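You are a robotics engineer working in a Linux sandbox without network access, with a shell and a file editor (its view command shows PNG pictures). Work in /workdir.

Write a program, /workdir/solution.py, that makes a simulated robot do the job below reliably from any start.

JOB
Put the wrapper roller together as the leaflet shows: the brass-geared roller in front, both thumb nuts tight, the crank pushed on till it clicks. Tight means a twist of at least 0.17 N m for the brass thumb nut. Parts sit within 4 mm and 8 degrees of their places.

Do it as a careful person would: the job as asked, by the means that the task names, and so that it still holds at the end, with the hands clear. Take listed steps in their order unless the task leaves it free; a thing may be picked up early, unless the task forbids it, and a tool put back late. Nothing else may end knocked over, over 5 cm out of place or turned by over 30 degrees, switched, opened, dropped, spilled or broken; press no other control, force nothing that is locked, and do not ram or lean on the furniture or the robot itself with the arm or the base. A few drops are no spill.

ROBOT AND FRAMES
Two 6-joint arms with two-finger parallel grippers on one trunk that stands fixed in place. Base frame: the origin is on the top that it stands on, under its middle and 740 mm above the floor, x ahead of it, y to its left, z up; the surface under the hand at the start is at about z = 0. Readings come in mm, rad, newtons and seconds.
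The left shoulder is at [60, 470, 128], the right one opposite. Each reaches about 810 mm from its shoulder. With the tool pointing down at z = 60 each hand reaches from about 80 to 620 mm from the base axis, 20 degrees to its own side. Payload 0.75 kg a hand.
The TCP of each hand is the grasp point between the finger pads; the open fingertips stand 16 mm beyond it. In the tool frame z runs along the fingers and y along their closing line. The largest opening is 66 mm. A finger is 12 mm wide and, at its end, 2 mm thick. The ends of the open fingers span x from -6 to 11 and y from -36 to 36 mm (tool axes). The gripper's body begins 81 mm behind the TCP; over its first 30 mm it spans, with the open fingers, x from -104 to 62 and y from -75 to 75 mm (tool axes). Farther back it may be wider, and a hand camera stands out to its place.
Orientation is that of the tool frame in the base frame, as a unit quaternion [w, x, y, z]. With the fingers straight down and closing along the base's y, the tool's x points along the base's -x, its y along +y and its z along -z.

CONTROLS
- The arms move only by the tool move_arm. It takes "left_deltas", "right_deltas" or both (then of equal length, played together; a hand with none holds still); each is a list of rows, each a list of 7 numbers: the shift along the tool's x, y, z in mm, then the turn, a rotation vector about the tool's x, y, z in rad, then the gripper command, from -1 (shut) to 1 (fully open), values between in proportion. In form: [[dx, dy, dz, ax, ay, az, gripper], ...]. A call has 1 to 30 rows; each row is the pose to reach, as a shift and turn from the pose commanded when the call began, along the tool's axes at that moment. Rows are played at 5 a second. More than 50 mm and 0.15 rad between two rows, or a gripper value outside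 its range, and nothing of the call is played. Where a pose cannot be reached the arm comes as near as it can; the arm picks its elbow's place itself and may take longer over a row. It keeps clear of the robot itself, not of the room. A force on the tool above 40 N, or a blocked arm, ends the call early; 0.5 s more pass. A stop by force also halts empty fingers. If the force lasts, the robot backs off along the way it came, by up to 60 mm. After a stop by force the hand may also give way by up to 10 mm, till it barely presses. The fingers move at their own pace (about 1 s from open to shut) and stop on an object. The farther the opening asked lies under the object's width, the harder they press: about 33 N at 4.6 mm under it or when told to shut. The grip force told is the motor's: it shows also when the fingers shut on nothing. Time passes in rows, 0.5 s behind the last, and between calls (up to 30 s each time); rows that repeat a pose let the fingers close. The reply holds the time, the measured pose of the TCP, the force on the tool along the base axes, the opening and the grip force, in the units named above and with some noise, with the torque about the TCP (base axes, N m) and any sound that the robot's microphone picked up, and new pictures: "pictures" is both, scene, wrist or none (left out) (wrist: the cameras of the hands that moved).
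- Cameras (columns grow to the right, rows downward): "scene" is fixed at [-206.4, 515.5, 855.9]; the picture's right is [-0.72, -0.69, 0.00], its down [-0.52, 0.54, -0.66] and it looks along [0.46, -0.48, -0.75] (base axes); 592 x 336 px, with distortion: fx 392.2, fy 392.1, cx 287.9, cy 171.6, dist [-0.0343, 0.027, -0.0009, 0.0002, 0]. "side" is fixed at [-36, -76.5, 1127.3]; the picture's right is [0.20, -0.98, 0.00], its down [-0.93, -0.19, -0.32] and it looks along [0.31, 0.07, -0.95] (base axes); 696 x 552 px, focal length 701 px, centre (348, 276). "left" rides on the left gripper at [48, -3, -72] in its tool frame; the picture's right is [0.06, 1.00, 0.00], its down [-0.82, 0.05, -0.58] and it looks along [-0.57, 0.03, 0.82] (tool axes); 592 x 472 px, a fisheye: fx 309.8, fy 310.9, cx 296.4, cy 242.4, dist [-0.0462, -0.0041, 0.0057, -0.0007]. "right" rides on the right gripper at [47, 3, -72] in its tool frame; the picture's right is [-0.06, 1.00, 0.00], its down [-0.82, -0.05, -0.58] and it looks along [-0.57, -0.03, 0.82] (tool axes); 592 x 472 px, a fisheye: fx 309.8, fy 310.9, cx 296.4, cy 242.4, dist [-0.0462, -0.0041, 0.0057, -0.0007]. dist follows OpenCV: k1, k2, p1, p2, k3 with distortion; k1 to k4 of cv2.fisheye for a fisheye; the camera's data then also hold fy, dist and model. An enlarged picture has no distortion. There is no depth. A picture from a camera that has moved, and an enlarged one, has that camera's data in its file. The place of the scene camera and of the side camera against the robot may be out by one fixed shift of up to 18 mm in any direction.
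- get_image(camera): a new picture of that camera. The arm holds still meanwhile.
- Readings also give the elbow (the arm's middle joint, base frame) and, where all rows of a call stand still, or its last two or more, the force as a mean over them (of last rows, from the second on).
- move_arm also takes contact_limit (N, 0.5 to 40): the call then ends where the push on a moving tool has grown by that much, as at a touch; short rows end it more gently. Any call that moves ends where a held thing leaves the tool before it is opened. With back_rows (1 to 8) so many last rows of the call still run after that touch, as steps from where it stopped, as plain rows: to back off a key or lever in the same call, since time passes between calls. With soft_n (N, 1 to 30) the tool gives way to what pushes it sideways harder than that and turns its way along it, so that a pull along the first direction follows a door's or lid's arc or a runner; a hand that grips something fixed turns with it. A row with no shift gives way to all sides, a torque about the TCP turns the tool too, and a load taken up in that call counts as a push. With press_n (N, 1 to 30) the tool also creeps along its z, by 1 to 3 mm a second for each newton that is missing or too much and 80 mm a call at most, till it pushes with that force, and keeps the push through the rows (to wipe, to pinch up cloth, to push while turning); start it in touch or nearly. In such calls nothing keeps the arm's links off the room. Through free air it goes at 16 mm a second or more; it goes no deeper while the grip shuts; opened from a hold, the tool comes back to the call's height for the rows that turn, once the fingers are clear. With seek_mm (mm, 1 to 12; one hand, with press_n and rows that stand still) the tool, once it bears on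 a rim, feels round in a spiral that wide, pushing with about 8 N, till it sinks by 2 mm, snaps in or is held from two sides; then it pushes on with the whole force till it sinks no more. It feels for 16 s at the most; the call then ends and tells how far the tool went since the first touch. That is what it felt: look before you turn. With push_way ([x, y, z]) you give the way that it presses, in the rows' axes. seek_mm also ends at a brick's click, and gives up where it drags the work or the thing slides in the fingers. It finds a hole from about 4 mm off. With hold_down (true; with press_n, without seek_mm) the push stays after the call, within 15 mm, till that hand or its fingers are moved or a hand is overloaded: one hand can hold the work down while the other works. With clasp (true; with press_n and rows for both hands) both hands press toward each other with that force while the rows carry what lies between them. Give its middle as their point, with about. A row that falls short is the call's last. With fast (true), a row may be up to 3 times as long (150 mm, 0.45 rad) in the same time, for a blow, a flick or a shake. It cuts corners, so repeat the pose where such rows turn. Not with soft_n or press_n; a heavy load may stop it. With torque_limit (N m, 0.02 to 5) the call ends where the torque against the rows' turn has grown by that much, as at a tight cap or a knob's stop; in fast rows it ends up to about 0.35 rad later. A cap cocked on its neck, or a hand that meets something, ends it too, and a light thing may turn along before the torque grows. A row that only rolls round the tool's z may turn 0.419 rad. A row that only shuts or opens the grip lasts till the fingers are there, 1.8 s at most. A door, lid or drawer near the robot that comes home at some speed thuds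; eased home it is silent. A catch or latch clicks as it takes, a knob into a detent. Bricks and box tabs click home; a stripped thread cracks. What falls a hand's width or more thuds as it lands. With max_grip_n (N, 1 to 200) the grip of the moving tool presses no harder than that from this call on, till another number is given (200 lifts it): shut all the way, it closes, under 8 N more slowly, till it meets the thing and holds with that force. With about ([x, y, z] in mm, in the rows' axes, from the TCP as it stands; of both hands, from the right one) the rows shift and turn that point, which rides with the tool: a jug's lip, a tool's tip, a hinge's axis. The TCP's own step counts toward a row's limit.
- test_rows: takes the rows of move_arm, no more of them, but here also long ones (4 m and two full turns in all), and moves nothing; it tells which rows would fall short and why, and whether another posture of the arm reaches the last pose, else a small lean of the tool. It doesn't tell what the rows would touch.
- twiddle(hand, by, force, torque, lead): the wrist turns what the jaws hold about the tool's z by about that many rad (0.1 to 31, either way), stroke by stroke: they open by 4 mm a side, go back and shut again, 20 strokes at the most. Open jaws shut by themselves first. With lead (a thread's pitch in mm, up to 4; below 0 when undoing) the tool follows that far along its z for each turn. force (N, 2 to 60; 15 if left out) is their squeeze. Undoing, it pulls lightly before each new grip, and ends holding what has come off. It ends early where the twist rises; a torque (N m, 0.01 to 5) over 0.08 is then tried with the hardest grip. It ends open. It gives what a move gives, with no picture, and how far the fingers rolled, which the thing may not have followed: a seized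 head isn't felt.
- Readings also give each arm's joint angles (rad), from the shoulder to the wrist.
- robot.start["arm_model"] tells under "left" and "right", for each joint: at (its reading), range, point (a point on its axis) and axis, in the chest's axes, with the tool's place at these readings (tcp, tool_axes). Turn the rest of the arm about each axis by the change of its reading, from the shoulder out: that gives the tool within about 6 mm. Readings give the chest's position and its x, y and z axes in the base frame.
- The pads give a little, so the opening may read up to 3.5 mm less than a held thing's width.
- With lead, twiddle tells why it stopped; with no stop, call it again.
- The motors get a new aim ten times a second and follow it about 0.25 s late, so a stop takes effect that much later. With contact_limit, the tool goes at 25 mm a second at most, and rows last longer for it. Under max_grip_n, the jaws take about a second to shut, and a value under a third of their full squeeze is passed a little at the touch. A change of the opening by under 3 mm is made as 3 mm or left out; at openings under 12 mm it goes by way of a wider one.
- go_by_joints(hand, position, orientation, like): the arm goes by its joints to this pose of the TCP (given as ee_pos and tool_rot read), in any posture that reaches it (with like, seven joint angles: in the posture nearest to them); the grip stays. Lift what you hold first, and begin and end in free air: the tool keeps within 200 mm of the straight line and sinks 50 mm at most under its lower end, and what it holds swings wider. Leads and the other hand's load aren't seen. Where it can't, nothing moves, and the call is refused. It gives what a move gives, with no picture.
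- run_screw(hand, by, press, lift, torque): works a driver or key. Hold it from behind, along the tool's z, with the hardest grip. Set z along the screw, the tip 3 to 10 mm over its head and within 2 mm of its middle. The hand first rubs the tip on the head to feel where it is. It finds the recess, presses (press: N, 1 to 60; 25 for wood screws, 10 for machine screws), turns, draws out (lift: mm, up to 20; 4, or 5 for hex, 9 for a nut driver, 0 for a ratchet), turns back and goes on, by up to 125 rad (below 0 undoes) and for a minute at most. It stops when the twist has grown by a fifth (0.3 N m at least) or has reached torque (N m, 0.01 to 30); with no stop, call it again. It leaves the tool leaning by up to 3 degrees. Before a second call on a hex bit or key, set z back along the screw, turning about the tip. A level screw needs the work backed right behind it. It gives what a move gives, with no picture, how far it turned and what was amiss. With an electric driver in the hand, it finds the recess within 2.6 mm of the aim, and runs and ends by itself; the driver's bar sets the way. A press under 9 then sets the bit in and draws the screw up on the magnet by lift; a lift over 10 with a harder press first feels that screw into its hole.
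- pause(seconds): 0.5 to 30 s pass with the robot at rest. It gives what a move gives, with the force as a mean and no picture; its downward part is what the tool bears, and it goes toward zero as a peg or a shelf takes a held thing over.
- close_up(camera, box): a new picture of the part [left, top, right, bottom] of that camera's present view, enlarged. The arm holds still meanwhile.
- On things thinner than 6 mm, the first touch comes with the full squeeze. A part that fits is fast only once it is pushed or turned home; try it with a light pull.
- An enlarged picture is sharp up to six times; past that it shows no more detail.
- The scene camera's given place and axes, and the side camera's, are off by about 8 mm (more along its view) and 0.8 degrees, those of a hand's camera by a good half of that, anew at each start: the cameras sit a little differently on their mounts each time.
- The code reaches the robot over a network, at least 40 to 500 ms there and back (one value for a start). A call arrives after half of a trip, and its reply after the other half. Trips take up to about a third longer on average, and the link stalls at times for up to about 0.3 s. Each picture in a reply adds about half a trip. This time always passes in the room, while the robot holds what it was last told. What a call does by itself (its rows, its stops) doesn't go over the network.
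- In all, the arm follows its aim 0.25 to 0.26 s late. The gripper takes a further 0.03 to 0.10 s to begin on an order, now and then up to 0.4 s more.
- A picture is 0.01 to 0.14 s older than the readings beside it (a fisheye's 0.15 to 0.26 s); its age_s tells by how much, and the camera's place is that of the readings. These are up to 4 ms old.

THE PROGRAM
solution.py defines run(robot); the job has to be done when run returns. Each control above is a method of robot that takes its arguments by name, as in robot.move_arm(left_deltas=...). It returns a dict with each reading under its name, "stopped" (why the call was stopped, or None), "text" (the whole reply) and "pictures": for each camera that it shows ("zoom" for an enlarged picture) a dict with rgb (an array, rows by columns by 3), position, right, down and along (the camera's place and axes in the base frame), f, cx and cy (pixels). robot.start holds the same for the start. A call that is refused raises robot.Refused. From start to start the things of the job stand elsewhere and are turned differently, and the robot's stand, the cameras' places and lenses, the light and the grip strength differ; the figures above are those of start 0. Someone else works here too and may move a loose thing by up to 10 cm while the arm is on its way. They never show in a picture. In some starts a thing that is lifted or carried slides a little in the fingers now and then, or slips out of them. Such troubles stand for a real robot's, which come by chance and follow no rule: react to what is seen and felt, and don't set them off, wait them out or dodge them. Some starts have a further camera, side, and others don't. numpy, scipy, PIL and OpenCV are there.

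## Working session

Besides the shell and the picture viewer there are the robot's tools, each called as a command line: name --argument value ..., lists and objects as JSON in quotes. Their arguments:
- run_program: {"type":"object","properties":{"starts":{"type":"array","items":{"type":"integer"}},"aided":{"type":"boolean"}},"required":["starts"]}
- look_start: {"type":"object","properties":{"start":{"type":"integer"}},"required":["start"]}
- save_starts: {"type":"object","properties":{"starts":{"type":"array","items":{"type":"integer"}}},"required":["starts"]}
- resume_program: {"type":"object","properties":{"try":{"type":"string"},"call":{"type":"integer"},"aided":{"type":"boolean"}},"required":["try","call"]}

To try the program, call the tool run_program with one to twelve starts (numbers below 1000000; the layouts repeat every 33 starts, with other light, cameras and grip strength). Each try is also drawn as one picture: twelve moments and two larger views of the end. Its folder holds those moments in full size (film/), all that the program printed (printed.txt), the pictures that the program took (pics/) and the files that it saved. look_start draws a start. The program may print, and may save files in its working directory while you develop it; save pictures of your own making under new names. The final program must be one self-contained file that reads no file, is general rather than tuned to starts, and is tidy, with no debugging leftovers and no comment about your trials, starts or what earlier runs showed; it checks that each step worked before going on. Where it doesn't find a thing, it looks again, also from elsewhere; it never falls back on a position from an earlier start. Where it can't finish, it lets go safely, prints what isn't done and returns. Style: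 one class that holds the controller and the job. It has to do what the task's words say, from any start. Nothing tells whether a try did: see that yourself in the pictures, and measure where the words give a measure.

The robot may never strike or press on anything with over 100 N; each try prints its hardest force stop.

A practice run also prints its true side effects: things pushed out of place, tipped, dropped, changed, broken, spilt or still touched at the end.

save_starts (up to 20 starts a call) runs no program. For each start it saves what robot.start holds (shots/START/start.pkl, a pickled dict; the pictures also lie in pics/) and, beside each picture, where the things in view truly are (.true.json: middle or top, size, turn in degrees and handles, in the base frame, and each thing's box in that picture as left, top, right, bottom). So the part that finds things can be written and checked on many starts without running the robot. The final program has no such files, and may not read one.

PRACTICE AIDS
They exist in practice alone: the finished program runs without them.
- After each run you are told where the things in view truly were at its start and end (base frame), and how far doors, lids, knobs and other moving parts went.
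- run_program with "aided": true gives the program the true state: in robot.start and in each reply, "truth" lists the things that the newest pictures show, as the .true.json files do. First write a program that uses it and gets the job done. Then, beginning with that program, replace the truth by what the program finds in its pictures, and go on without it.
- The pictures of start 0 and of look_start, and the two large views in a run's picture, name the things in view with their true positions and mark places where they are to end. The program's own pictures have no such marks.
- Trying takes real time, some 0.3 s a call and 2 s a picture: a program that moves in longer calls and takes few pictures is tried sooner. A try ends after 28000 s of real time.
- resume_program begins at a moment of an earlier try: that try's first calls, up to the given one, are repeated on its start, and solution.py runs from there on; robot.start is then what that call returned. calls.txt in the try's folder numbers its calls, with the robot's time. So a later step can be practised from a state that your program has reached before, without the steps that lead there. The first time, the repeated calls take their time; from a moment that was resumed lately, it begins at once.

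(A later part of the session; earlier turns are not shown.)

```bash
cd /workdir && cat src/c_vision.py src/c_wsearch.py src/d_arm.py
```

```text
# ---------------------------------------------------------------- pictures

def ramp(value, low, high):
    return np.clip((value - low) / (high - low), 0, 1)


def likeness(colour, rgb):
    """How well pixels suit a part's colour, from 0 to 1."""
    r, g, b = np.moveaxis(np.asarray(rgb, np.float32), -1, 0)
    top = np.maximum(np.maximum(r, g), b)
    if colour == 'red':
        return ramp((r - np.maximum(g, b)) / (r + 12), 0.17, 0.33) * ramp((g - b) / (r + 12), 0.36, 0.22)
    if colour == 'blue':
        return ramp((b - r) / (b + 12), 0.27, 0.42) * ramp((b - g) / (b + 12), 0.05, 0.15)
    if colour == 'yellow':
        return ramp((np.minimum(r, g) - b) / (top + 12), 0.27, 0.42)
    if colour == 'green':
        return ramp((g - np.maximum(r, b)) / (g + 12), 0.05, 0.13) * ramp(b / (g + 1), 0.3, 0.45)
    if colour == 'pale':
        return ramp((top - np.minimum(np.minimum(r, g), b)) / (top + 12), 0.33, 0.2)
    if colour == 'dark':
        return ramp(top, 90, 55) * ramp(top - np.minimum(np.minimum(r, g), b), 30, 15)
    return np.ones_like(r)


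def pixels(view, points):
    """Where points in the camera's own axes show in its picture."""
    x, y, z = np.moveaxis(points, -1, 0)
    k = view.dist
    if view.model == 'fisheye':
        radius = np.hypot(x, y) + 1e-9
        angle = np.arctan2(radius, z)
        scale = angle * np.polyval([k[3], k[2], k[1], k[0], 1], np.minimum(angle, 1.6) ** 2) / radius
        x, y = x * scale, y * scale
    else:
        x, y = x / np.maximum(z, 1e-3), y / np.maximum(z, 1e-3)
        if view.model == 'radial':
            rr = np.minimum(x * x + y * y, 2)
            scale = np.polyval([k[4], k[1], k[0], 1], rr)
            x, y = (x * scale + 2 * k[2] * x * y + k[3] * (rr + 2 * x * x),
                    y * scale + 2 * k[3] * x * y + k[2] * (rr + 2 * y * y))
    return np.stack([view.f * x + view.cx - 0.5, view.fy * y + view.cy - 0.5], axis=-1)


def in_picture(view, spots, margin=2):
    rows, columns = view.rgb.shape[:2]
    inside = np.all((spots > margin) & (spots < np.array([columns, rows]) - 1 - margin), axis=-1)
    if view.model == 'fisheye':
        inside &= np.hypot(spots[..., 0] - view.cx, spots[..., 1] - view.cy) < 1.02 * view.f
    return inside


def sample(image, spots):
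    spots = np.clip(spots, -1e4, 1e4).astype(np.float32)
    return cv2.remap(image, spots[..., 0], spots[..., 1], cv2.INTER_LINEAR, borderMode=cv2.BORDER_REPLICATE)


def camera_in(picture):
    axes = np.c_[picture['right'], picture['down'], picture['along']]
    return pose(picture['position'], Rotation.from_matrix(axes).as_matrix())


def make_view(picture, carrier, mount=np.eye(4), blinds=()):
    """A picture from a camera that sits at mount on carrier; blinds are (shape, pose on the carrier) pairs."""
    rgb = np.asarray(picture['rgb'])
    return SimpleNamespace(rgb=rgb, soft=cv2.GaussianBlur(rgb.astype(np.float32), (0, 0), 0.7), f=picture['f'],
                           fy=picture.get('fy', picture['f']), cx=picture['cx'], cy=picture['cy'],
                           model=picture.get('model'), dist=picture.get('dist'), carrier=carrier, mount=mount,
                           blinds=blinds, shows=None)


def camera_of(view):
    return view.carrier.pose @ view.mount


def hit_distance(view, rays, things, blinds=True):
    """How far each ray from the camera gets before it meets one of the things or the camera's own hand."""
    eye = camera_of(view)[:3, 3]
    placed = [(thing.form, thing.pose) for thing in things]
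    placed += [(form, view.carrier.pose @ place) for form, place in view.blinds if blinds]
    distance = np.full(len(rays), np.inf)
    for form, place in placed:
        distance = np.minimum(distance, first_hit(form, apply(inverse(place), eye), rays @ place[:3, :3]))
    return distance


def visible_edges(view, thing, others, spacing):
    """The edge points of a thing that a view should show, about spacing pixels apart."""
    form, camera = thing.form, camera_of(view)
    eye = apply(inverse(thing.pose), camera[:3, 3])
    distance = np.linalg.norm(form.points - eye, axis=1)
    rays = (form.points - eye) / distance[:, None]
    front_one, front_two = np.sum(form.one * rays, axis=1) < 0, np.sum(form.two * rays, axis=1) < 0
    outline = front_one != front_two
    across = np.cross(rays, form.along)
    seen_length = np.linalg.norm(across, axis=1) * form.length * view.f / distance
    keep = np.where(form.smooth, outline, front_one | front_two) & (form.rank * spacing < seen_length)
    across = unit(across) * np.where(np.sum(across * (form.one + form.two), axis=1) < 0, -1, 1)[:, None]
    rays, across = rays @ thing.pose[:3, :3].T, across @ thing.pose[:3, :3].T
    keep[keep] = in_picture(view, pixels(view, rays[keep] @ camera[:3, :3]))
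    keep[keep] = hit_distance(view, rays[keep], [thing] + others) > distance[keep] - 0.6
    index = np.flatnonzero(keep)
    beside = unit(rays[index] + across[index] * 3 / view.f)
    free = outline[index] & np.isinf(hit_distance(view, beside, [thing], blinds=False))
    return SimpleNamespace(view=view, thing=thing, index=index, rays=rays[index], across=across[index],
                           distance=distance[index], free=free)


def find_edges(edges, reach):
    """Adds to each edge point the best few steps in colour within reach pixels across it."""
    view, axes = edges.view, camera_of(edges.view)[:3, :3]
    offsets = np.arange(-reach - 3, reach + 4.0)
    rays = (edges.rays[:, None] + edges.across[:, None] * offsets[:, None] / view.f) @ axes
    sideways = (np.cross(edges.rays, edges.across) @ axes)[:, None] * 1.2 / view.f
    spots = pixels(view, rays)
    colours = (sample(view.soft, spots) + sample(view.soft, pixels(view, rays + sideways))
               + sample(view.soft, pixels(view, rays - sideways))) / 3
    change = colours[:, 2:] - colours[:, :-2]
    grey = change.mean(axis=2, keepdims=True)
    change = np.sqrt(grey[..., 0] ** 2 + 3 * np.sum((change - grey) ** 2, axis=2))
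    before, here, after = change[:, 1:-3], change[:, 2:-2], change[:, 3:-1]
    contrast = here / (2.5 + 0.04 * colours[:, 3:-3].mean(axis=2))
    weight = ramp(contrast, 0.6, 3) * (here >= before) * (here > after) * in_picture(view, spots[:, 3:-3])
    colour = edges.thing.form.colour
    like = likeness(colour or 'pale', colours)
    inner, outer = np.maximum(like[:, 1:-5], like[:, :-6]), np.minimum(like[:, 5:-1], like[:, 6:])
    if colour in (None, 'pale'):
        weight *= (inner if colour else 1) * (1 - 0.6 * outer)
    else:
        weight *= inner * np.where(edges.free[:, None], 1 - 0.9 * outer, 0.6)
    fine = 0.5 * (before - after) / np.minimum(before - 2 * here + after, -1e-6)
    best = np.argsort(-weight * (1 - 0.3 * np.abs(offsets[3:-3]) / reach), axis=1)[:, :5]
    edges.weight = np.take_along_axis(weight, best, axis=1)
    edges.offset = np.take_along_axis(offsets[3:-3] + np.clip(fine, -0.5, 0.5), best, axis=1)


def edge_slopes(edges, holder):
    """How far each edge point moves across itself, in pixels, as if it rode on a holder that takes a small step."""
    points = camera_of(edges.view)[:3, 3] + edges.rays * edges.distance[:, None]
    across = edges.across @ holder.pose[:3, :3]
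    lever = np.cross(apply(inverse(holder.pose), points), across)
    return np.c_[across, lever] * (edges.view.f / edges.distance)[:, None]


def belief(holder, mean, covariance, base=None):
    """What is known of a pose beforehand; with base, of the pose as seen from that other holder."""
    return SimpleNamespace(holder=holder, mean=mean, weight=np.linalg.inv(covariance), base=base)


def fit(views, things, beliefs, reaches=(12, 5, 3), screens=(), spacing=5):
    """Moves every holder that has a belief till the things' edges lie on those in the pictures.

    Leaves with each holder its covariance and what the pictures alone tell of it, and with each thing
    its support: the share of its outline that was found."""
    holders = list({id(b.holder): b.holder for b in beliefs}.values())
    slot = {id(h): slice(6 * k, 6 * k + 6) for k, h in enumerate(holders)}
    size = 6 * len(holders)
    for reach in reaches:
        known, pull = np.zeros((size, size)), np.zeros(size)
        for b in beliefs:
            seen = b.holder.pose if b.base is None else inverse(b.base.pose) @ b.holder.pose
            slope = np.zeros((6, size))
            slope[:, slot[id(b.holder)]] = np.eye(6)
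            if id(b.base) in slot:
                slope[:, slot[id(b.base)]] = -adjoint(inverse(seen))
            known += slope.T @ b.weight @ slope
            pull -= slope.T @ b.weight @ twist_of(inverse(b.mean) @ seen)
        sets = []
        for view, thing in ((view, thing) for view in views for thing in view.shows or things):
            others = [other for other in (*(view.shows or things), *screens) if other is not thing]
            edges = visible_edges(view, thing, others, spacing)
            if len(edges.index):
                find_edges(edges, reach)
                edges.slope = np.zeros((len(edges.index), size))
                for holder, sign in ((thing, 1), (view.carrier, -1)):
                    if id(holder) in slot:
                        edges.slope[:, slot[id(holder)]] += sign * edge_slopes(edges, holder)
                edges.noise = np.hypot(0.5, 0.25 * view.f / edges.distance)
                sets.append(edges)
        change, told = np.linalg.solve(known, pull), np.zeros((size, size))
        if sets:
            slope, offset, weight, noise = (np.concatenate([getattr(e, name) for e in sets])
                                            for name in ('slope', 'offset', 'weight', 'noise'))
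            change = np.zeros(size)
            for blur in np.geomspace(reach / 2, max(reach / 8, 0.5), 10):
                width = np.hypot(blur, noise)
                vote = weight * np.exp(-0.5 * ((offset - (slope @ change)[:, None]) / width[:, None]) ** 2)
                vote /= vote.sum(axis=1, keepdims=True) + 0.15
                firmness = 0.25 / (noise ** 2 + 0.2 * blur ** 2)
                told = (slope.T * vote.sum(axis=1) * firmness) @ slope
                change = np.linalg.solve(known + told, pull + slope.T @ ((vote * offset).sum(axis=1) * firmness))
        for holder in holders:
            holder.pose = holder.pose @ step(change[slot[id(holder)]])
    covariance = np.linalg.inv(known + told)
    for holder in holders:
        holder.covariance = covariance[slot[id(holder)], slot[id(holder)]]
    for thing in things:
        found = [np.zeros(0)]
        for e in sets:
            if e.thing is thing:
                miss = np.abs(e.offset - (e.slope @ change)[:, None]) / (1 + e.noise[:, None])
                e.found = np.max((miss < 1) * np.minimum(1, 3 * e.weight), axis=1)
                found.append(e.found[e.free])
        found = np.concatenate(found)
        thing.count, thing.support = len(found), found.sum() / (len(found) + 3)
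    return sets




# ---------------------------------------------------------------- searching the table for a part

CELL, LEVEL, BEARINGS = 2.5, 4.0, 8


def ground(board, points):
    """Height of the table or the board under points."""
    x, y, _ = np.moveaxis(apply(inverse(board.pose), points), -1, 0)
    return BOARD_TOP * ((x > BOARD.low[0]) & (x < BOARD.high[0]) & (np.abs(y) < BOARD.high[1]))


def free_range(view, screens):
    """For every fourth pixel of a fisheye picture, how far one sees before the hand or a screen is in the way."""
    rows, columns = view.rgb.shape[:2]
    x, y = np.meshgrid((np.arange(0, columns, 4) + 0.5 - view.cx) / view.f, (np.arange(0, rows, 4) + 0.5 - view.cy) / view.fy)
    angles = np.linspace(0, 1.55, 60)
    radius = np.hypot(x, y) + 1e-9
    angle = np.interp(radius, angles * np.polyval([*view.dist[3::-1], 1], angles ** 2), angles)
    rays = np.dstack([x * np.sin(angle) / radius, y * np.sin(angle) / radius, np.cos(angle)]).reshape(-1, 3)
    distance = hit_distance(view, rays @ camera_of(view)[:3, :3].T, screens).reshape(x.shape)
    return cv2.erode(np.minimum(distance, 2000).astype(np.float32), np.ones((3, 3)))


def search_area(views, board, low, high, screens=()):
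    """A grid on the table that the pictures get laid onto, level by level."""
    grid = np.stack(np.meshgrid(np.arange(low[0], high[0], CELL), np.arange(low[1], high[1], CELL), 0.0, indexing='ij'), -1)
    grid = grid[:, :, 0]
    grid[..., 2] = BOARD_TOP if board is None else cv2.blur(ground(board, grid), (17, 17))
    return SimpleNamespace(views=views, ranges=[free_range(view, screens) for view in views], grid=grid, layers={})


def layer(area, level):
    """Maps of one level over the grid: edges by their bearing, and colours; means over the pictures that see there."""
    if level not in area.layers:
        maps, total = {}, np.full(area.grid.shape[:2], 0.03, np.float32)
        for view, free in zip(area.views, area.ranges):
            points = area.grid + Z * level * LEVEL
            local = apply(inverse(camera_of(view)), points)
            spots, distance = pixels(view, local), np.linalg.norm(local, axis=-1)
            steep = (camera_of(view)[2, 3] - points[..., 2]) / distance
            seen = in_picture(view, spots, 4) & (distance < sample(free, spots / 4))
            weight = (seen * ramp(steep, 0.5, 0.9) * (300 / np.maximum(distance, 200)) ** 2).astype(np.float32)
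            flat = sample(view.soft, spots)
            grey = flat.mean(axis=2, keepdims=True)
            channels = np.dstack([grey, 1.7 * (flat - grey)])
            dx, dy = (cv2.Sobel(channels, cv2.CV_32F, *order) / 4 for order in ((0, 1), (1, 0)))
            cosine, sine = np.sum(dx * dx - dy * dy, axis=2), np.sum(2 * dx * dy, axis=2)
            energy = np.hypot(cosine, sine) + 1e-6
            strength = ramp(np.sqrt(energy) / (2.5 + 0.04 * grey[..., 0]), 0.7, 3.5)
            for k in range(BEARINGS):
                agree = (cosine * np.cos(2 * np.pi * k / BEARINGS) + sine * np.sin(2 * np.pi * k / BEARINGS)) / energy
                maps[k] = maps.get(k, 0.01) + weight * (strength * np.maximum(agree, 0) ** 3).astype(np.float32)
            for colour in ('red', 'blue', 'yellow', 'pale', 'dark'):
                maps[colour] = maps.get(colour, 0.01) + weight * likeness(colour, flat)
            total += weight
        area.layers[level] = {key: np.pad((value / total * 250).astype(np.uint8), 70) for key, value in maps.items()}
    return area.layers[level]


def template(sort, rest):
    """What shows of a resting part from above: points on its upper edges with their bearings, and points by colour."""
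    above = make_view(dict(rgb=np.zeros((400, 400, 3)), f=3000, cx=200, cy=200),
                      SimpleNamespace(pose=pose(3000 * Z, turn(np.pi * X))))
    edges = visible_edges(above, SimpleNamespace(form=sort.form, pose=rest), [], sort.form.radius / 12 + 2)
    upper = np.maximum(sort.form.one[edges.index] @ rest[2, :3], sort.form.two[edges.index] @ rest[2, :3]) > 0.05
    upper &= np.abs(sort.form.along[edges.index] @ rest[2, :3]) < 0.9
    lines = np.c_[apply(rest, sort.form.points[edges.index]), np.arctan2(edges.across[:, 1], edges.across[:, 0])][upper]
    corners = apply(rest, sort.form.corners)
    targets = np.random.default_rng(0).uniform(corners.min(axis=0), corners.max(axis=0), (1500, 3))
    eye = apply(inverse(rest), 3000 * Z)
    rays = unit(apply(inverse(rest), targets) - eye)
    distance = first_hit(sort.form, eye, rays)
    hits = eye + rays[np.isfinite(distance)] * (distance[np.isfinite(distance), None] + 0.1)
    solid = np.maximum.reduceat(hits @ sort.form.planes[:, :3].T + sort.form.planes[:, 3], sort.form.starts, axis=1).argmin(axis=1)
    tint = np.array(sort.tints, object)[solid]
    return lines, {colour: hits[tint == colour][:24] for colour in set(tint) if colour}


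def matches(area, sort):
    """The resting poses at which a part's edges and colours suit the maps best, as (score, pose) pairs."""
    rows, columns = area.grid.shape[:2]

    def mean_at(points, keys):
        total = np.zeros((rows, columns), np.uint16)
        for (x, y, z), key in zip(points, keys):
            i, j = 70 + round(x / CELL), 70 + round(y / CELL)
            total += layer(area, round(z / LEVEL))[key][i:i + rows, j:j + columns]
        return total.astype(np.float32) / (250 * len(points))

    found = []
    for rest in sort.rests:
        lines, tints = template(sort, rest)
        repeats = sum(abs((rest @ flip @ inverse(rest))[2, 2] - 1) < 1e-6 for flip in sort.alike)
        span = 2 * np.pi / repeats
        yaws = np.linspace(0, span, int(np.ceil(span * np.hypot(lines[:, 0], lines[:, 1]).max() / 5)), endpoint=False)
        best, best_yaw = np.zeros((rows, columns), np.float32), np.zeros((rows, columns))
        for yaw in yaws:
            bearings = np.round((lines[:, 3] + yaw) * BEARINGS / np.pi).astype(int) % BEARINGS
            score = mean_at(lines[:, :3] @ turn(Z * yaw).T, bearings)
            for colour, points in tints.items():
                score *= np.sqrt(mean_at(apply(pose(axes=turn(Z * yaw)) @ rest, points), [colour] * len(points)))
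            best_yaw[score > best] = yaw
            best = np.maximum(best, score)
        peaks = np.argwhere((best == cv2.dilate(best, np.ones((9, 9)))) & (best > 0.2))
        found += [(best[i, j], pose(area.grid[i, j], turn(Z * best_yaw[i, j])) @ rest) for i, j in peaks]
    return sorted(found, key=lambda match: -match[0])[:40]


def resting(form, place, board):
    """A belief for a part that lies near place: sure of its height and tilt unless it lies across the board's edge."""
    corners = apply(place, form.corners)
    centre = apply(place, form.centre)
    carried = ground(board, centre + np.clip((corners - centre) * 1.1, -24, 24)).min()
    level = carried == ground(board, centre + (corners - centre) * 1.1).max()
    place = moved(place, Z * ((carried if level else BOARD_TOP / 2) - corners[:, 2].min()))
    doubt = spread((4, 4, 0.7), (0.7, 0.7, 6)) if level else spread((4, 4, 4), (8, 8, 6))
    to_part = adjoint(inverse(place) @ pose(centre))
    return place, to_part @ doubt @ to_part.T


def tint_share(views, thing, screens=()):
    """How well the pictures show a part's colours where its upper side is thought to be."""
    centred = moved(thing.pose, -thing.pose[:3, 3])
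    shares = []
    for colour, points in template(thing.sort, centred)[1].items():
        points, votes = apply(thing.pose, points), [np.array([0.5])]
        for view in views:
            local = apply(inverse(camera_of(view)), points)
            spots = pixels(view, local)
            reach = hit_distance(view, unit(local) @ camera_of(view)[:3, :3].T, [thing, *screens])
            seen = in_picture(view, spots) & (reach > np.linalg.norm(local, axis=1) - 1.5)
            votes.append(likeness(colour, sample(view.soft, spots[None])[0])[seen])
        shares.append(np.concatenate(votes).mean())
    return min(shares, default=1.0)
# ---------------------------------------------------------------- the arms

HANDS = ('left', 'right')
SIGN = {'left': -1, 'right': 1}
SHOULDER = {'left': np.array([60, 470, 128.0]), 'right': np.array([60, -470, 128.0])}
UPPER_ARM, CRANK_ANGLE, FOREARM, WRIST = 305.9, 0.196, 300.0, 199.7
JOINT_LOW = np.array([-2.8, -1.7, 0.45, -2.5, 0.3, -2.95])
JOINT_HIGH = np.array([2.8, 1.15, 3.0, 2.5, 2.1, 2.95])


def forward(hand, q):
    """The tool's pose at these joint angles, and a point on each joint's axis and its direction."""
    s = SIGN[hand]
    swing = turn(Z * s * q[0])
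    fore = swing @ turn(Y * (q[1] + q[2]))
    rolled = fore @ turn(Z * s * q[3])
    axes = rolled @ turn(Y * q[4]) @ turn(Z * s * q[5])
    elbow = SHOULDER[hand] + swing @ turn(Y * (q[1] + CRANK_ANGLE)) @ Z * UPPER_ARM
    wrist = elbow + fore[:, 2] * FOREARM
    points = np.array([SHOULDER[hand], SHOULDER[hand], elbow, wrist, wrist, wrist])
    lines = np.array([s * Z, swing[:, 1], swing[:, 1], s * fore[:, 2], rolled[:, 1], s * axes[:, 2]])
    return pose(wrist + axes[:, 2] * WRIST, axes), points, lines


def joints_for(hand, tool):
    """Joint angles for a tool pose, elbow up and wrist unflipped; None unless they are well inside their limits."""
    s = SIGN[hand]
    x, y, z = tool[:3, 3] - tool[:3, 2] * WRIST - SHOULDER[hand]
    cosine = (x * x + y * y + z * z - UPPER_ARM ** 2 - FOREARM ** 2) / (2 * UPPER_ARM * FOREARM)
    if abs(cosine) >= 1:
        return None
    heading, bend = np.arctan2(y, x), np.arccos(cosine)
    lean = np.arctan2(np.hypot(x, y), z) - np.arctan2(FOREARM * np.sin(bend), UPPER_ARM + FOREARM * cosine)
    rest = (turn(Z * heading) @ turn(Y * (lean + bend))).T @ tool[:3, :3]
    q = np.array([s * heading, lean - CRANK_ANGLE, bend + CRANK_ANGLE, s * np.arctan2(rest[1, 2], rest[0, 2]),
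                  np.arccos(np.clip(rest[2, 2], -1, 1)), s * np.arctan2(rest[2, 1], -rest[2, 0])])
    return q if np.all((q > JOINT_LOW) & (q < JOINT_HIGH)) else None


def jacobian(hand, q):
    """Twist of the tool, in its own axes, for a turn of each joint."""
    tool, points, lines = forward(hand, q)
    return np.c_[np.cross(lines, tool[:3, 3] - points) @ tool[:3, :3], lines @ tool[:3, :3]].T


def pointing(heading, lean=0.0, roll=0.0):
    """Tool axes: fingers down, leaning by lean towards heading, the camera behind them unless rolled (degrees)."""
    return turn(Z * heading * DEG) @ turn(Y * (180 - lean) * DEG) @ turn(Z * roll * DEG)




def along_z(start, way):
    way = unit(way)
    side = unit(np.cross(way, (0.6, 0.8, 0.0123)))
    return pose(start, np.c_[side, np.cross(way, side), way])


UPPER_LINK = shape([barrel(2, [(40, 50), (UPPER_ARM + 35, 50)], sides=8)], pitch=12)
FORE_LINK = shape([barrel(2, [(-30, 36), (FOREARM, 36)], sides=8)], pitch=12)
ARM_FOOT = shape([barrel(2, [(0, 112), (22, 112)], sides=8), barrel(2, [(22, 80), (175, 80)], sides=8)], pitch=12)
POLE = shape([barrel(2, [(0, 62), (25, 62)], sides=8), box((-30, 30), (-30, 30), (25, 900))], pitch=12)
FIXTURES = [(POLE, pose())] + [(ARM_FOOT, pose(SHOULDER[hand] * (1, 1, 0))) for hand in HANDS]


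def link_bodies(hand, q):
    shoulder, _, elbow, wrist = forward(hand, q)[1][:4]
    return [(UPPER_LINK, along_z(shoulder, elbow - shoulder)), (FORE_LINK, along_z(elbow, wrist - elbow))]


# How the true tool pose differs from the readings: offsets of the six joints, of the tool, of the arm's foot,
# and a rest that holds only near the present posture.
JOINTS, TOOL, FOOT, LOCAL = (slice(k, k + 6) for k in range(0, 24, 6))
LOCAL_DOUBT = spread(0.6, 0.18)
FIRST_DOUBT = block_diag(np.diag((np.array([1.2, 1, 1.2, 3.5, 1.8, 3]) * DEG) ** 2), spread(0.6, 0.25),
                         spread((12, 12, 3), (0.5, 0.5, 2)), LOCAL_DOUBT)

# Per joint, in rad: half the band in which friction holds it, how far it sags, and the run-up that takes up the band.
SLACK = np.array([4.5, 14, 6, 5, 5, 5]) / 1000
FIRST_SAG = np.array([0, -18, -8, 0, 0, 0]) / 1000
SAG_LIMITS = np.array([[-10, -50, -45, -14, -25, -14], [10, 5, 15, 14, 15, 14]]) / 1000
RUN_UP = np.array([5, 8, 10, 8, 10, 8]) / 1000


def foot_shift(arm):
    return pose(SHOULDER[arm.hand]) @ step(arm.error[FOOT]) @ pose(-SHOULDER[arm.hand])


def true_tool(arm, q):
    """Where the tool is thought to be when the joints read q."""
    return foot_shift(arm) @ forward(arm.hand, q + arm.error[JOINTS])[0] @ step(arm.error[TOOL] + arm.error[LOCAL])


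def readings_for(arm, tool):
    """What the joints read when the tool truly is at this pose; None out of reach."""
    q = joints_for(arm.hand, inverse(foot_shift(arm)) @ tool @ inverse(step(arm.error[TOOL] + arm.error[LOCAL])))
    return None if q is None else q - arm.error[JOINTS]


def error_slopes(arm, q):
    """Twist of the true tool, in its own axes, for each of the arm's errors."""
    foot = adjoint(inverse(true_tool(arm, q)) @ pose(SHOULDER[arm.hand]))
    return np.hstack([jacobian(arm.hand, q + arm.error[JOINTS]), np.eye(6), foot, np.eye(6)])
```

```bash
cd /workdir && cat src/e_control.py src/f_plan.py
```

```text
# ---------------------------------------------------------------- the controller and the job

FRAME_DOUBT, FRAME_CREEP = spread((1.5, 1.5, 0.1), (0.04, 0.04, 0.6)), spread((0.15, 0.15, 0.01), (0.01, 0.01, 0.05))
SURVEY = [((370, 120), -55), ((210, 110), -80), ((470, 330), -20), ((240, 330), -45)]
TABLE, MIDDLE = ((20, -600), (680, 600)), ((200, -250), (600, 250))
SPOTS = [(x, y) for x in (-135, -165, -105, -240) for y in (0, 50, -50, 100, -100)]
BACK, LIFT, PATIENCE = 30.0, 30.0, 5
HOLD_DOUBT = spread((3, 1, 3), (1.2, 6, 1.5))
SLIDES = [np.zeros(6)] + [s * np.array(slide) for slide in ((0, 0, 0, 0, 0.2, 0), (0, 0, 7, 0, 0, 0), (7, 0, 0, 0, 0, 0),
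                                                            (0, 0, 0, 0.2, 0, 0), (0, 0, 0, 0, 0.45, 0)) for s in BOTH]


def strain(q):
    """A cost for postures that are stretched out or near a joint's limit."""
    return 2 * max(0, 0.9 - q[2]) + 3 * np.maximum(0, 0.15 - np.minimum(q - JOINT_LOW, JOINT_HIGH - q)).sum()


def flat(place):
    """The nearest pose that is level on the table."""
    return pose(place[:3, 3] * (1, 1, 0), turn(Z * np.arctan2(place[1, 0], place[0, 0])))


def apart(one, other, lever=40.0):
    """How far two poses differ, in mm; a turn counts by what it moves at the end of lever."""
    twist = twist_of(inverse(one) @ other)
    return np.hypot(np.linalg.norm(twist[:3]), lever * np.linalg.norm(twist[3:]))


def aimed(axes, target, distance):
    """The tool pose with these axes at which the camera has a point well in view, so far away."""
    return pose(target - axes @ (distance * unit((-0.36, 0, 0.93)) + (48, 0, -72)), axes)


def seated(sort, place):
    """Whether a part at this place on the frame is well within what counts as its seat."""
    for seat, flip in itertools.product(sort.seats, sort.alike):
        miss = inverse(seat @ flip) @ place
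        angle = np.linalg.norm(turn_of(miss[:3, :3])) if sort.spin is None else np.arccos(min(1, sort.spin @ miss[:3, :3] @ sort.spin))
        if np.linalg.norm(apply(miss, sort.form.centre) - sort.form.centre) < 3.6 and angle < 6 * DEG:
            return True
    return False


def between(one, other, share):
    return one @ step(twist_of(inverse(one) @ other) * share)


class WrapperRollerJob:
    """Puts the wrapper roller together. A step that goes wrong raises RuntimeError and is tried anew."""

    def __init__(self, robot):
        self.robot, self.things = robot, []
        self.board = self.frame = self.last_place = None
        self.arms = [SimpleNamespace(hand=hand, error=np.zeros(24), doubt=FIRST_DOUBT.copy(), sag=FIRST_SAG,
                                     q=None, opening=WIDEST, held=None, hold=None, mount=None, way_out=[]) for hand in HANDS]
        self.note(robot.start)

    # ------------------------------------------------------------ readings

    def note(self, reply):
        """Takes over the readings of a reply; what is known of an arm's local error fades as it moves."""
        self.reply = reply
        for arm in self.arms:
            w, x, y, z = reply[arm.hand + '_tool_rot']
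            arm.read = pose(reply[arm.hand + '_ee_pos'], Rotation.from_quat([x, y, z, w]).as_matrix())
            arm.joints, arm.gap = list(reply[arm.hand + '_joint angles']), reply[arm.hand + '_finger_gap']
            q = np.delete(arm.joints, 2)
            slope, miss = jacobian(arm.hand, q)[:3], twist_of(inverse(forward(arm.hand, q)[0]) @ arm.read)[:3]
            q = q + np.linalg.solve(slope.T @ slope + 3e4 * np.eye(6), slope.T @ miss)
            if arm.q is not None:
                self.fade(arm, np.linalg.norm(q - arm.q))
            arm.q = q
        return reply

    @staticmethod
    def fade(arm, amount):
        keep = np.ones(24)
        keep[LOCAL] = np.exp(-amount)
        arm.error, arm.doubt = arm.error * keep, arm.doubt * np.outer(keep, keep)
        arm.doubt[LOCAL, LOCAL] += (1 - np.exp(-2 * amount)) * LOCAL_DOUBT

    @staticmethod
    def tool(arm):
        return true_tool(arm, arm.q)

    def other(self, arm):
        return self.arms[arm is self.arms[0]]

    # ------------------------------------------------------------ moving

    def synchronise(self, arm):
        """Makes the arm's command known by sending it to where it is; only in free air."""
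        x, y, z, w = Rotation.from_matrix(arm.read[:3, :3]).as_quat()
        self.halted(arm)
        try:
            self.note(self.robot.go_by_joints(hand=arm.hand, position=arm.aim[:3, 3].tolist(),
                                              orientation=[float(v) for v in (w, x, y, z)], like=arm.joints))
        except self.robot.Refused:
            pass

    @staticmethod
    def halted(arm):
        """After a stop the command is where the arm stands."""
        arm.aim, arm.command, arm.goal, arm.ways = arm.read, arm.q, arm.q, np.zeros(6)

    def play(self, arm, commands, pace=1.0, **options):
        """Sends the arm's command through these joint angles; False if the move was stopped."""
        poses, last = [], arm.command
        for q in commands:
            count = int(np.abs(q - last).max() / (0.12 * pace)) + 1
            while True:
                rows = [forward(arm.hand, last + (q - last) * k / count)[0] for k in range(count + 1)]
                steps = np.array([twist_of(inverse(a) @ b) for a, b in zip(rows, rows[1:])]).reshape(-1, 2, 3)
                if np.all(np.linalg.norm(steps, axis=2) < np.array([40, 0.125]) * pace):
                    break
                count += 1
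            poses += rows[1:]
            last = q
        while poses:
            rows, poses = poses[:22], poses[22:]
            deltas = [[*twist_of(inverse(arm.aim) @ row).tolist(), float(2 * arm.opening / WIDEST - 1)] for row in rows]
            reply = self.note(self.robot.move_arm(**{arm.hand + '_deltas': deltas}, pictures='none', **options))
            if reply['stopped']:
                self.log('stopped', arm.hand, reply['stopped'])  # DEV
                self.halted(arm)
                return False
            arm.aim = rows[-1]
        arm.command = last
        return True

    def follow(self, arm, path, pace=1.0, learn=0.0):
        """Takes the joint readings through path; each command leads its joint by its sag and its slack in friction."""
        commands = []
        for goal in path:
            before, arm.ways = arm.ways, np.sign(goal - arm.goal) * (np.abs(goal - arm.goal) > 0.001)
            if np.any(arm.ways * before < np.abs(arm.ways)):
                commands.append(arm.goal + arm.sag + (0.2 * before + 0.8 * arm.ways) * SLACK)
            commands.append(goal + arm.sag + arm.ways * SLACK)
            arm.goal = goal
        if not self.play(arm, commands, pace):
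            raise RuntimeError(f'the {arm.hand} arm was stopped: {self.reply["stopped"]}')
        self.trace(arm, learn)  # DEV
        arm.sag = np.clip(arm.sag + learn * (arm.goal - arm.q), *SAG_LIMITS)

    def reach(self, arm, tool):
        q = readings_for(arm, tool)
        if q is None:
            raise RuntimeError(f'a pose is out of reach of the {arm.hand} arm')
        return q

    def line(self, arm, tool, pace=0.6, learn=0.0):
        """A straight move of the true tool."""
        start = true_tool(arm, arm.goal)
        count = int(apart(start, tool, 100) / 20) + 1
        self.follow(arm, [self.reach(arm, between(start, tool, (k + 1) / count)) for k in range(count)], pace, learn)

    def settle(self, arm, tool, way, within=0.8, points=((0, 0, 0),), tries=7):
        """Comes to a pose with every joint turning as it will on the way on, till points of the tool are so near
        their lines along that way. Tells how far off they stay."""
        q = self.reach(arm, tool)
        onward = np.linalg.solve(jacobian(arm.hand, q + arm.error[JOINTS]), np.r_[way @ tool[:3, :3], 0, 0, 0])
        ways = np.where(onward > -0.0001, 1, -1)
        for attempt in range(tries):
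            self.follow(arm, [q - ways * RUN_UP, q], learn=0.8 if attempt == 0 else 0.5)
            miss = apply(self.tool(arm), points) - apply(tool, points)
            off = np.linalg.norm(miss - 0.65 * np.outer(miss @ way, way), axis=1).max()
            if off <= within:
                break
        return off

    def set_fingers(self, arm, opening):
        arm.opening = float(np.clip(opening, 0, WIDEST))
        self.play(arm, [arm.command])

    # ------------------------------------------------------------ keeping clear

    def bodies(self, arm, tool, gap=None, held=True):
        """The hand at a pose, with what it holds."""
        carried = [(arm.held.form, tool @ arm.hold)] if held and arm.held else []
        return hand_bodies(tool, max(arm.gap, arm.opening) if gap is None else gap) + carried

    def obstacles(self, without=()):
        known = list(FIXTURES)
        if self.frame:
            known += [(FRAME, self.frame.pose), (STUDS, self.frame.pose)]
            known += [(form, self.board.pose) for form in (BOARD, HOLDERS, LEAFLET)]
        skip = [id(thing) for thing in (*without, *(arm.held for arm in self.arms))]
        return known + [(thing.form, thing.pose) for thing in self.things if id(thing) not in skip]

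    def room_for(self, arm, q, obstacles):
        """The least gap between an arm at these readings and its surroundings."""
        bodies = self.bodies(arm, true_tool(arm, q))
        own_foot = FIXTURES[1 + HANDS.index(arm.hand)]
        links = link_bodies(arm.hand, q + arm.error[JOINTS])
        return min(clearance(bodies, obstacles), min(lowest(*body) for body in bodies),
                   clearance(links, [body for body in obstacles if body is not own_foot]))

    def raised(self, arm, q, height):
        """Readings with the tool so much higher, and nearer to the shoulder where the reach asks for it."""
        tool = true_tool(arm, q)
        inward = unit((SHOULDER[arm.hand] - tool[:3, 3]) * (1, 1, 0))
        options = (readings_for(arm, moved(tool, Z * height + inward * shift)) for shift in (0, 25, 50, 90, 140))
        return next((option for option in options if option is not None), q)

    def travel(self, arm, goal, margin=12.0):
        """Goes to these readings by the joints, over whatever is in the way."""
        partner = self.other(arm)
        obstacles = self.obstacles() + self.bodies(partner, self.tool(partner)) + link_bodies(partner.hand, partner.q)
        ends = self.room_for(arm, arm.q, obstacles), self.room_for(arm, goal, obstacles)
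        best, best_path = -np.inf, None
        heights = sorted(itertools.product((0, 40, 90, 160, 240), repeat=2), key=lambda pair: (max(pair), sum(pair)))
        for first, second, by_home in [(*pair, home) for home in (False, True) for pair in heights]:
            path = [self.raised(arm, arm.q, first)] * bool(first) + [self.home(arm)] * by_home
            path += [self.raised(arm, goal, second)] * bool(second) + [goal]
            samples = np.vstack([np.linspace(a, b, int(np.abs(b - a).max() / 0.035) + 2)[1:]
                                 for a, b in zip([arm.q] + path, path)])
            worst = np.inf
            for k in np.argsort(np.arange(len(samples)) * 0.618034 % 1):
                needed = min(margin, ends[0] - 1 + 2 * k, ends[1] - 1 + 2 * (len(samples) - 1 - k))
                worst = min(worst, self.room_for(arm, samples[k], obstacles) - needed)
                if worst < min(best, 0):
                    break
            if worst > best:
                best, best_path = worst, path
            if best >= 0:
                break
        if best < 4 - margin:
            raise RuntimeError(f'no free way for the {arm.hand} arm')
        self.follow(arm, best_path, 0.7 if arm.held else 1.0, learn=0.5)

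    @staticmethod
    def home(arm):
        return joints_for(arm.hand, pose((290, -SIGN[arm.hand] * 450, 270), pointing(0)))

    def park(self, arm):
        if np.abs(arm.q - self.home(arm)).max() > 0.1:
            self.travel(arm, self.home(arm))

    # ------------------------------------------------------------ looking

    def look(self, *arms):
        """Pictures from these hands, taken once the arms have come to rest."""
        self.note(self.robot.pause(seconds=0.5))
        for arm in arms:
            picture, partner = self.robot.get_image(camera=arm.hand)['pictures'][arm.hand], self.other(arm)
            if arm.mount is None:
                arm.mount = inverse(arm.read) @ camera_in(picture)
            carrier = SimpleNamespace(pose=self.tool(arm), arm=arm, q=arm.q, gap=arm.gap)
            blinds = hand_bodies(self.tool(partner), partner.gap) + link_bodies(partner.hand, partner.q)
            blinds = [(form, inverse(carrier.pose) @ place) for form, place in blinds]
            arm.view = make_view(picture, carrier, arm.mount, hand_bodies(pose(), arm.gap)[:4] + [(RAIL, pose())] + blinds)
            self.keep(arm.view)  # DEV
        return [arm.view for arm in arms]

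    def calibrate_camera(self, arm, views):
        """Finds where the camera truly sits on the hand, from the fingers in its pictures."""
        camera, fingers, copies = SimpleNamespace(pose=arm.mount), [], []
        for view in views:
            places = {side: finger_place(side, view.carrier.gap) for side in BOTH}
            shows = [SimpleNamespace(form=FINGER_ENDS[side], pose=places[side]) for side in BOTH]
            roots = [(FINGER_ROOTS[side], inverse(arm.mount) @ places[side]) for side in BOTH]
            copies.append(SimpleNamespace(**{**vars(view), 'carrier': camera, 'mount': pose(), 'blinds': roots, 'shows': shows}))
            fingers += shows
        fit(copies, fingers, [belief(camera, arm.mount, spread((2.3, 2.3, 5), 0.4))], reaches=(40, 25, 12, 6, 3), spacing=4)
        self.log('mount', arm.hand, twist_of(inverse(arm.mount) @ camera.pose), [f.support for f in fingers])  # DEV
        if np.mean([finger.support for finger in fingers]) < 0.5:
            return False
        arm.mount = camera.pose
        for view in views:
            view.mount = arm.mount
        return True

    @staticmethod
    def carrier_belief(view):
        arm, q = view.carrier.arm, view.carrier.q
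        slopes = error_slopes(arm, q)
        return belief(view.carrier, true_tool(arm, q), slopes @ arm.doubt @ slopes.T)

    def study(self, views, things=(), beliefs=(), reaches=(12, 5, 3), learn=True):
        """Fits pictures to the frame, the board and these things, and corrects the arms' errors by them."""
        before, known = self.frame.pose, [self.carrier_belief(view) for view in views]
        screens = [thing for thing in self.things if not any(thing is one for one in things)]
        screens.append(SimpleNamespace(form=STUDS, pose=self.frame.pose))
        standing = belief(self.frame, before, self.frame.covariance + FRAME_CREEP)
        fit(views, [self.frame, self.board, *things], [*known, standing, *beliefs], reaches, screens)
        self.snap(views, things, [prior.mean for prior in known])  # DEV
        self.frame.pose = flat(self.frame.pose) if self.frame.support > 0.5 else before
        if learn and (self.frame.support > 0.5 or self.frame.count < 40):
            for prior in known:
                carrier, arm = prior.holder, prior.holder.arm
                gain = arm.doubt @ error_slopes(arm, carrier.q).T @ prior.weight
                arm.error = arm.error + gain @ twist_of(inverse(prior.mean) @ carrier.pose)
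                arm.doubt = arm.doubt + gain @ (carrier.covariance - np.linalg.inv(prior.weight)) @ gain.T
        for thing in self.things:
            if thing.seat is not None:
                thing.pose = self.frame.pose @ thing.seat

    def find_frame(self, view):
        """Where a picture shows the frame, and where the hand then is as seen from the frame; None if it doesn't show."""
        known, found = self.carrier_belief(view), []
        for _, place in matches(search_area([view], None, *MIDDLE), STAND)[:4]:
            frame, view.carrier.pose = SimpleNamespace(form=FRAME, pose=place), known.mean
            fit([view], [frame], [known, belief(frame, place, spread((15, 15, 0.1), (0.04, 0.04, 6)))], (20, 10, 5, 3))
            found.append((frame.support, flat(frame.pose), inverse(frame.pose) @ view.carrier.pose))
            self.log('  frame', frame.support, frame.count, frame.pose)  # DEV
        best = max(found, key=lambda one: one[0], default=(0,))
        return best[1:] if best[0] > 0.7 else None

    def set_gauge(self, views, sightings):
        """Fixes the frame and the board in the robot's axes, from one picture of each hand."""
        place = flat(between(sightings[0][0], sightings[1][0], 0.5))
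        self.frame = SimpleNamespace(form=FRAME, pose=place)
        self.board = SimpleNamespace(form=BOARD, pose=place)
        for view, (_, hand) in zip(views, sightings):
            view.carrier.pose = place @ hand
        beliefs = [belief(self.frame, place, FRAME_DOUBT), belief(self.board, place, spread((5, 5, 0.1), (0.04, 0.04, 1)))]
        fit(views, [self.frame, self.board], beliefs + [self.carrier_belief(view) for view in views])
        self.frame.pose, self.board.pose = flat(self.frame.pose), flat(self.board.pose)
        self.study(views, reaches=(3,))

    def centre_gauge(self):
        """Shifts all that is known so that the shoulders, as the pictures have placed them, are where they belong."""
        left, right = (apply(foot_shift(arm), SHOULDER[arm.hand]) for arm in self.arms)
        middle = flat(pose((left + right) / 2, np.c_[np.cross(unit(left - right), Z), unit(left - right), Z]))
        shift = pose(SHOULDER['left'] * X) @ inverse(middle)
        self.frame.pose, self.board.pose = shift @ self.frame.pose, shift @ self.board.pose
        for arm in self.arms:
            arm.error[FOOT] = twist_of(pose(-SHOULDER[arm.hand]) @ shift @ foot_shift(arm) @ pose(SHOULDER[arm.hand]))

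    def fixed_screens(self):
        return [self.frame, SimpleNamespace(form=LEAFLET, pose=self.board.pose)]

    def search(self, area, sort, count):
        """Up to count parts of a sort that the area's pictures show and that aren't known yet."""
        found, screens = [], [self.frame, *self.things]
        occupied = [(thing.sort.bulk, thing.pose) for thing in self.things] + [(FRAME, self.frame.pose), *FIXTURES]
        free = (match for match in matches(area, sort) if clearance([(sort.bulk, match[1])], occupied) > -7)
        for score, place in itertools.islice(free, 3 + 2 * count):
            thing = SimpleNamespace(sort=sort, form=sort.form, pose=place, seat=None)
            views = sorted(area.views, key=lambda view: -len(visible_edges(view, thing, screens, 4).index))[:3]
            for reaches in ((8, 5), (5, 3)):
                thing.pose, doubt = resting(thing.form, thing.pose, self.board)
                fit(views, [thing], [belief(thing, thing.pose, doubt)], reaches, screens, 3)
            thing.merit = thing.support * thing.count / (thing.count + 8) * np.sqrt(tint_share(views, thing, screens))
            self.log('  candidate', sort.name, score, thing.support, thing.count, thing.merit, thing.pose)  # DEV
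            found.append(thing)
        taken = []
        for thing in sorted(found, key=lambda one: -one.merit):
            if thing.merit > 0.42 and clearance([(sort.form, thing.pose)], occupied) > -4:
                taken.append(thing)
                occupied.append((sort.bulk, thing.pose))
        return taken[:count]

    def viewpoint(self, arm, target, heading, distance=340.0):
        """Readings at which the camera looks steeply down at a point on the table; None out of reach."""
        for lean, turned in itertools.product((-15, 0, 12), (0, 40, -40)):
            q = readings_for(arm, aimed(pointing(heading + turned, lean), (*target[:2], 0), distance))
            if q is not None:
                return q
        return None

    def overlook(self, arm, target, heading):
        """A picture of the table round a point; None if that is out of reach."""
        q = self.viewpoint(arm, target, heading)
        if q is None:
            return None
        self.park(self.other(arm))
        arm.opening = WIDEST
        self.travel(arm, q)
        return self.look(arm)[0]

    def survey(self, turned=0):
        """Pictures of the whole table from both hands, those of the middle first."""
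        views = {arm.hand: [self.overlook(arm, (x, -SIGN[arm.hand] * y), -SIGN[arm.hand] * (heading + turned))
                            for (x, y), heading in SURVEY] for arm in self.arms}
        return [view for pair in zip(*views.values()) for view in pair if view]

    def get_bearings(self):
        """Places the cameras on the hands, and the frame and the board among the arms."""
        views = self.survey()
        for arm in self.arms:
            if not self.calibrate_camera(arm, [view for view in views if view.carrier.arm is arm]):
                raise RuntimeError(f'the {arm.hand} camera does not show its fingers')
        sightings = [self.find_frame(view) for view in views[:2]]
        if None in sightings:
            raise RuntimeError('the frame was not found')
        self.set_gauge(views[:2], sightings)
        for view in views[2:]:
            view.carrier.pose = self.carrier_belief(view).mean
            self.study([view], reaches=(25, 12, 5, 3))
        self.centre_gauge()
        for view in views:
            view.carrier.pose = self.carrier_belief(view).mean
            self.study([view], reaches=(5, 3), learn=False)
        self.take_stock(views, TABLE)

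    def take_stock(self, views, bounds):
        """Searches the pictures for all parts that aren't known."""
        area = search_area(views, self.board, *bounds, self.fixed_screens())
        for sort in SEARCH_ORDER:
            missing = len(sort.seats) - sum(thing.sort is sort for thing in self.things)
            self.things += self.search(area, sort, missing) if missing else []

    # ------------------------------------------------------------ choosing a hand, a hold and a way

    def access(self, arm, hold, place, route, obstacles, play):
        """The cost of having a part in this hold at place, coming or going by route, and the opening to use there.

        play lists by how much the fingers might open, the best first."""
        tool = place @ hold.tool
        stops = [tool @ pose(-Z * BACK * share) for share in (0, 0.4, 1)] + [moved(tool, shift) for shift in route]
        postures = [readings_for(arm, stop) for stop in stops]
        if any(q is None for q in postures):
            return np.inf, None
        cost = max(strain(q) for q in postures)
        own_foot = FIXTURES[1 + HANDS.index(arm.hand)]
        if clearance(link_bodies(arm.hand, postures[0]), [body for body in obstacles if body is not own_foot]) < 10:
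            return np.inf, None
        best = np.inf, None
        for rank, extra in enumerate(play):
            opening, room = min(hold.width + extra, WIDEST), 5.0
            for k, stop in enumerate(stops):
                bodies = hand_bodies(stop, opening if k < 3 else hold.width)
                room = min(clearance(bodies, obstacles, room), *(lowest(*body) for body in bodies))
                if room < (-0.8 if arm.held else 0.4):
                    break
            else:
                best = min(best, (cost + 0.4 * rank + (5 - room) ** 2 / 12, opening), key=lambda one: one[0])
                if room > 3:
                    break
        return best

    def seat_targets(self, sort):
        """The free seats of a sort, in every way round that the part can sit there."""
        taken = [thing.seat[:3, 3] for thing in self.things if thing.seat is not None]
        route = sort.route @ self.frame.pose[:3, :3].T
        return [SimpleNamespace(seat=seat @ flip, place=self.frame.pose @ seat @ flip, route=route, drop=sort.drop,
                                cost=rank / 2, leads_on=lambda: True)
                for rank, seat in enumerate(sort.seats) for flip in sort.turns
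                if all(np.linalg.norm(seat[:3, 3] - other) > 12 for other in taken)]

    def delivery(self, arm, hold, targets, obstacles, limit=np.inf):
        """The cheapest way to leave a part held so at one of the targets; None if none is cheaper than limit."""
        best = None
        for target in targets:
            way = -unit(target.route[-1])
            for drop in range(0, target.drop + 1, 3):
                if target.cost + drop / 12 >= limit:
                    break
                cost, opening = self.access(arm, hold, moved(target.place, -way * drop), target.route + way * drop,
                                            obstacles, (14, 8, 5))
                if cost + target.cost + drop / 12 < limit and target.leads_on():
                    limit = cost + target.cost + drop / 12
                    best = SimpleNamespace(target=target, drop=drop, opening=opening, cost=limit)
        return best

    def spot_targets(self, thing, obstacles):
        """Free places on the board where a part can be put down so that a hand can take it on to a seat."""
        def can_take(place, options):
            return any(self.access(arm, hold, place, [LIFT * Z], obstacles, (24, 16))[0] < 3 for _, arm, hold in options)

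        sort, seats = thing.sort, self.seat_targets(thing.sort)
        onward = [(arm, hold, self.delivery(arm, hold, seats, obstacles)) for arm in self.arms for hold in sort.holds]
        onward = [(arm, hold, hold.cost + leave.cost) for arm, hold, leave in onward if leave]
        others = [body for body in obstacles if body[0] is not BOARD]
        targets = []
        for (x, y), rest, yaw in itertools.product(SPOTS, sort.rests, range(0, 360, 30)):
            place = self.board.pose @ pose((x, y, BOARD_TOP), turn(Z * yaw * DEG)) @ rest
            under = ground(self.board, apply(place, sort.form.corners))
            place = moved(place, Z * (under.max() - BOARD_TOP))
            room = clearance([(sort.bulk, place)], others, 30)
            if under.min() < under.max() or room < 10:
                continue
            options = []
            for arm, hold, cost in onward:
                tool = place @ hold.tool
                q = readings_for(arm, tool @ pose(-Z * BACK)) if tool[2, 2] < -0.5 else None
                options += [] if q is None else [(cost + strain(q), arm, hold)]
            if options:
                options.sort(key=lambda option: option[0])
                leads_on = functools.cache(functools.partial(can_take, place, options[:3]))
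                targets.append(SimpleNamespace(seat=None, place=place, route=np.array([20 * Z]), drop=0,
                                               cost=options[0][0] + (30 - room) / 10, leads_on=leads_on))
        return sorted(targets, key=lambda target: target.cost)

    def choose(self, thing, targets, obstacles):
        """The best hand and hold for taking a part to one of the targets; None if there is none."""
        best, limit = None, np.inf
        for hold, arm in itertools.product(sorted(thing.sort.holds, key=lambda one: one.cost), self.arms):
            if hold.cost >= limit:
                break
            cost, opening = self.access(arm, hold, thing.pose, [LIFT * Z], obstacles, (24, 16, 10))
            leave = self.delivery(arm, hold, targets, obstacles, limit - hold.cost - cost) if opening else None
            if leave:
                limit = hold.cost + cost + leave.cost
                best = SimpleNamespace(arm=arm, hold=hold, opening=opening, leave=leave, cost=limit)
        return best

    def plan(self, thing):
        """How to take a part to its seat, or else to a place from which it can go on."""
        obstacles = self.obstacles([thing])
        best = self.choose(thing, self.seat_targets(thing.sort), obstacles)
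        return best or self.choose(thing, self.spot_targets(thing, obstacles), obstacles)
```

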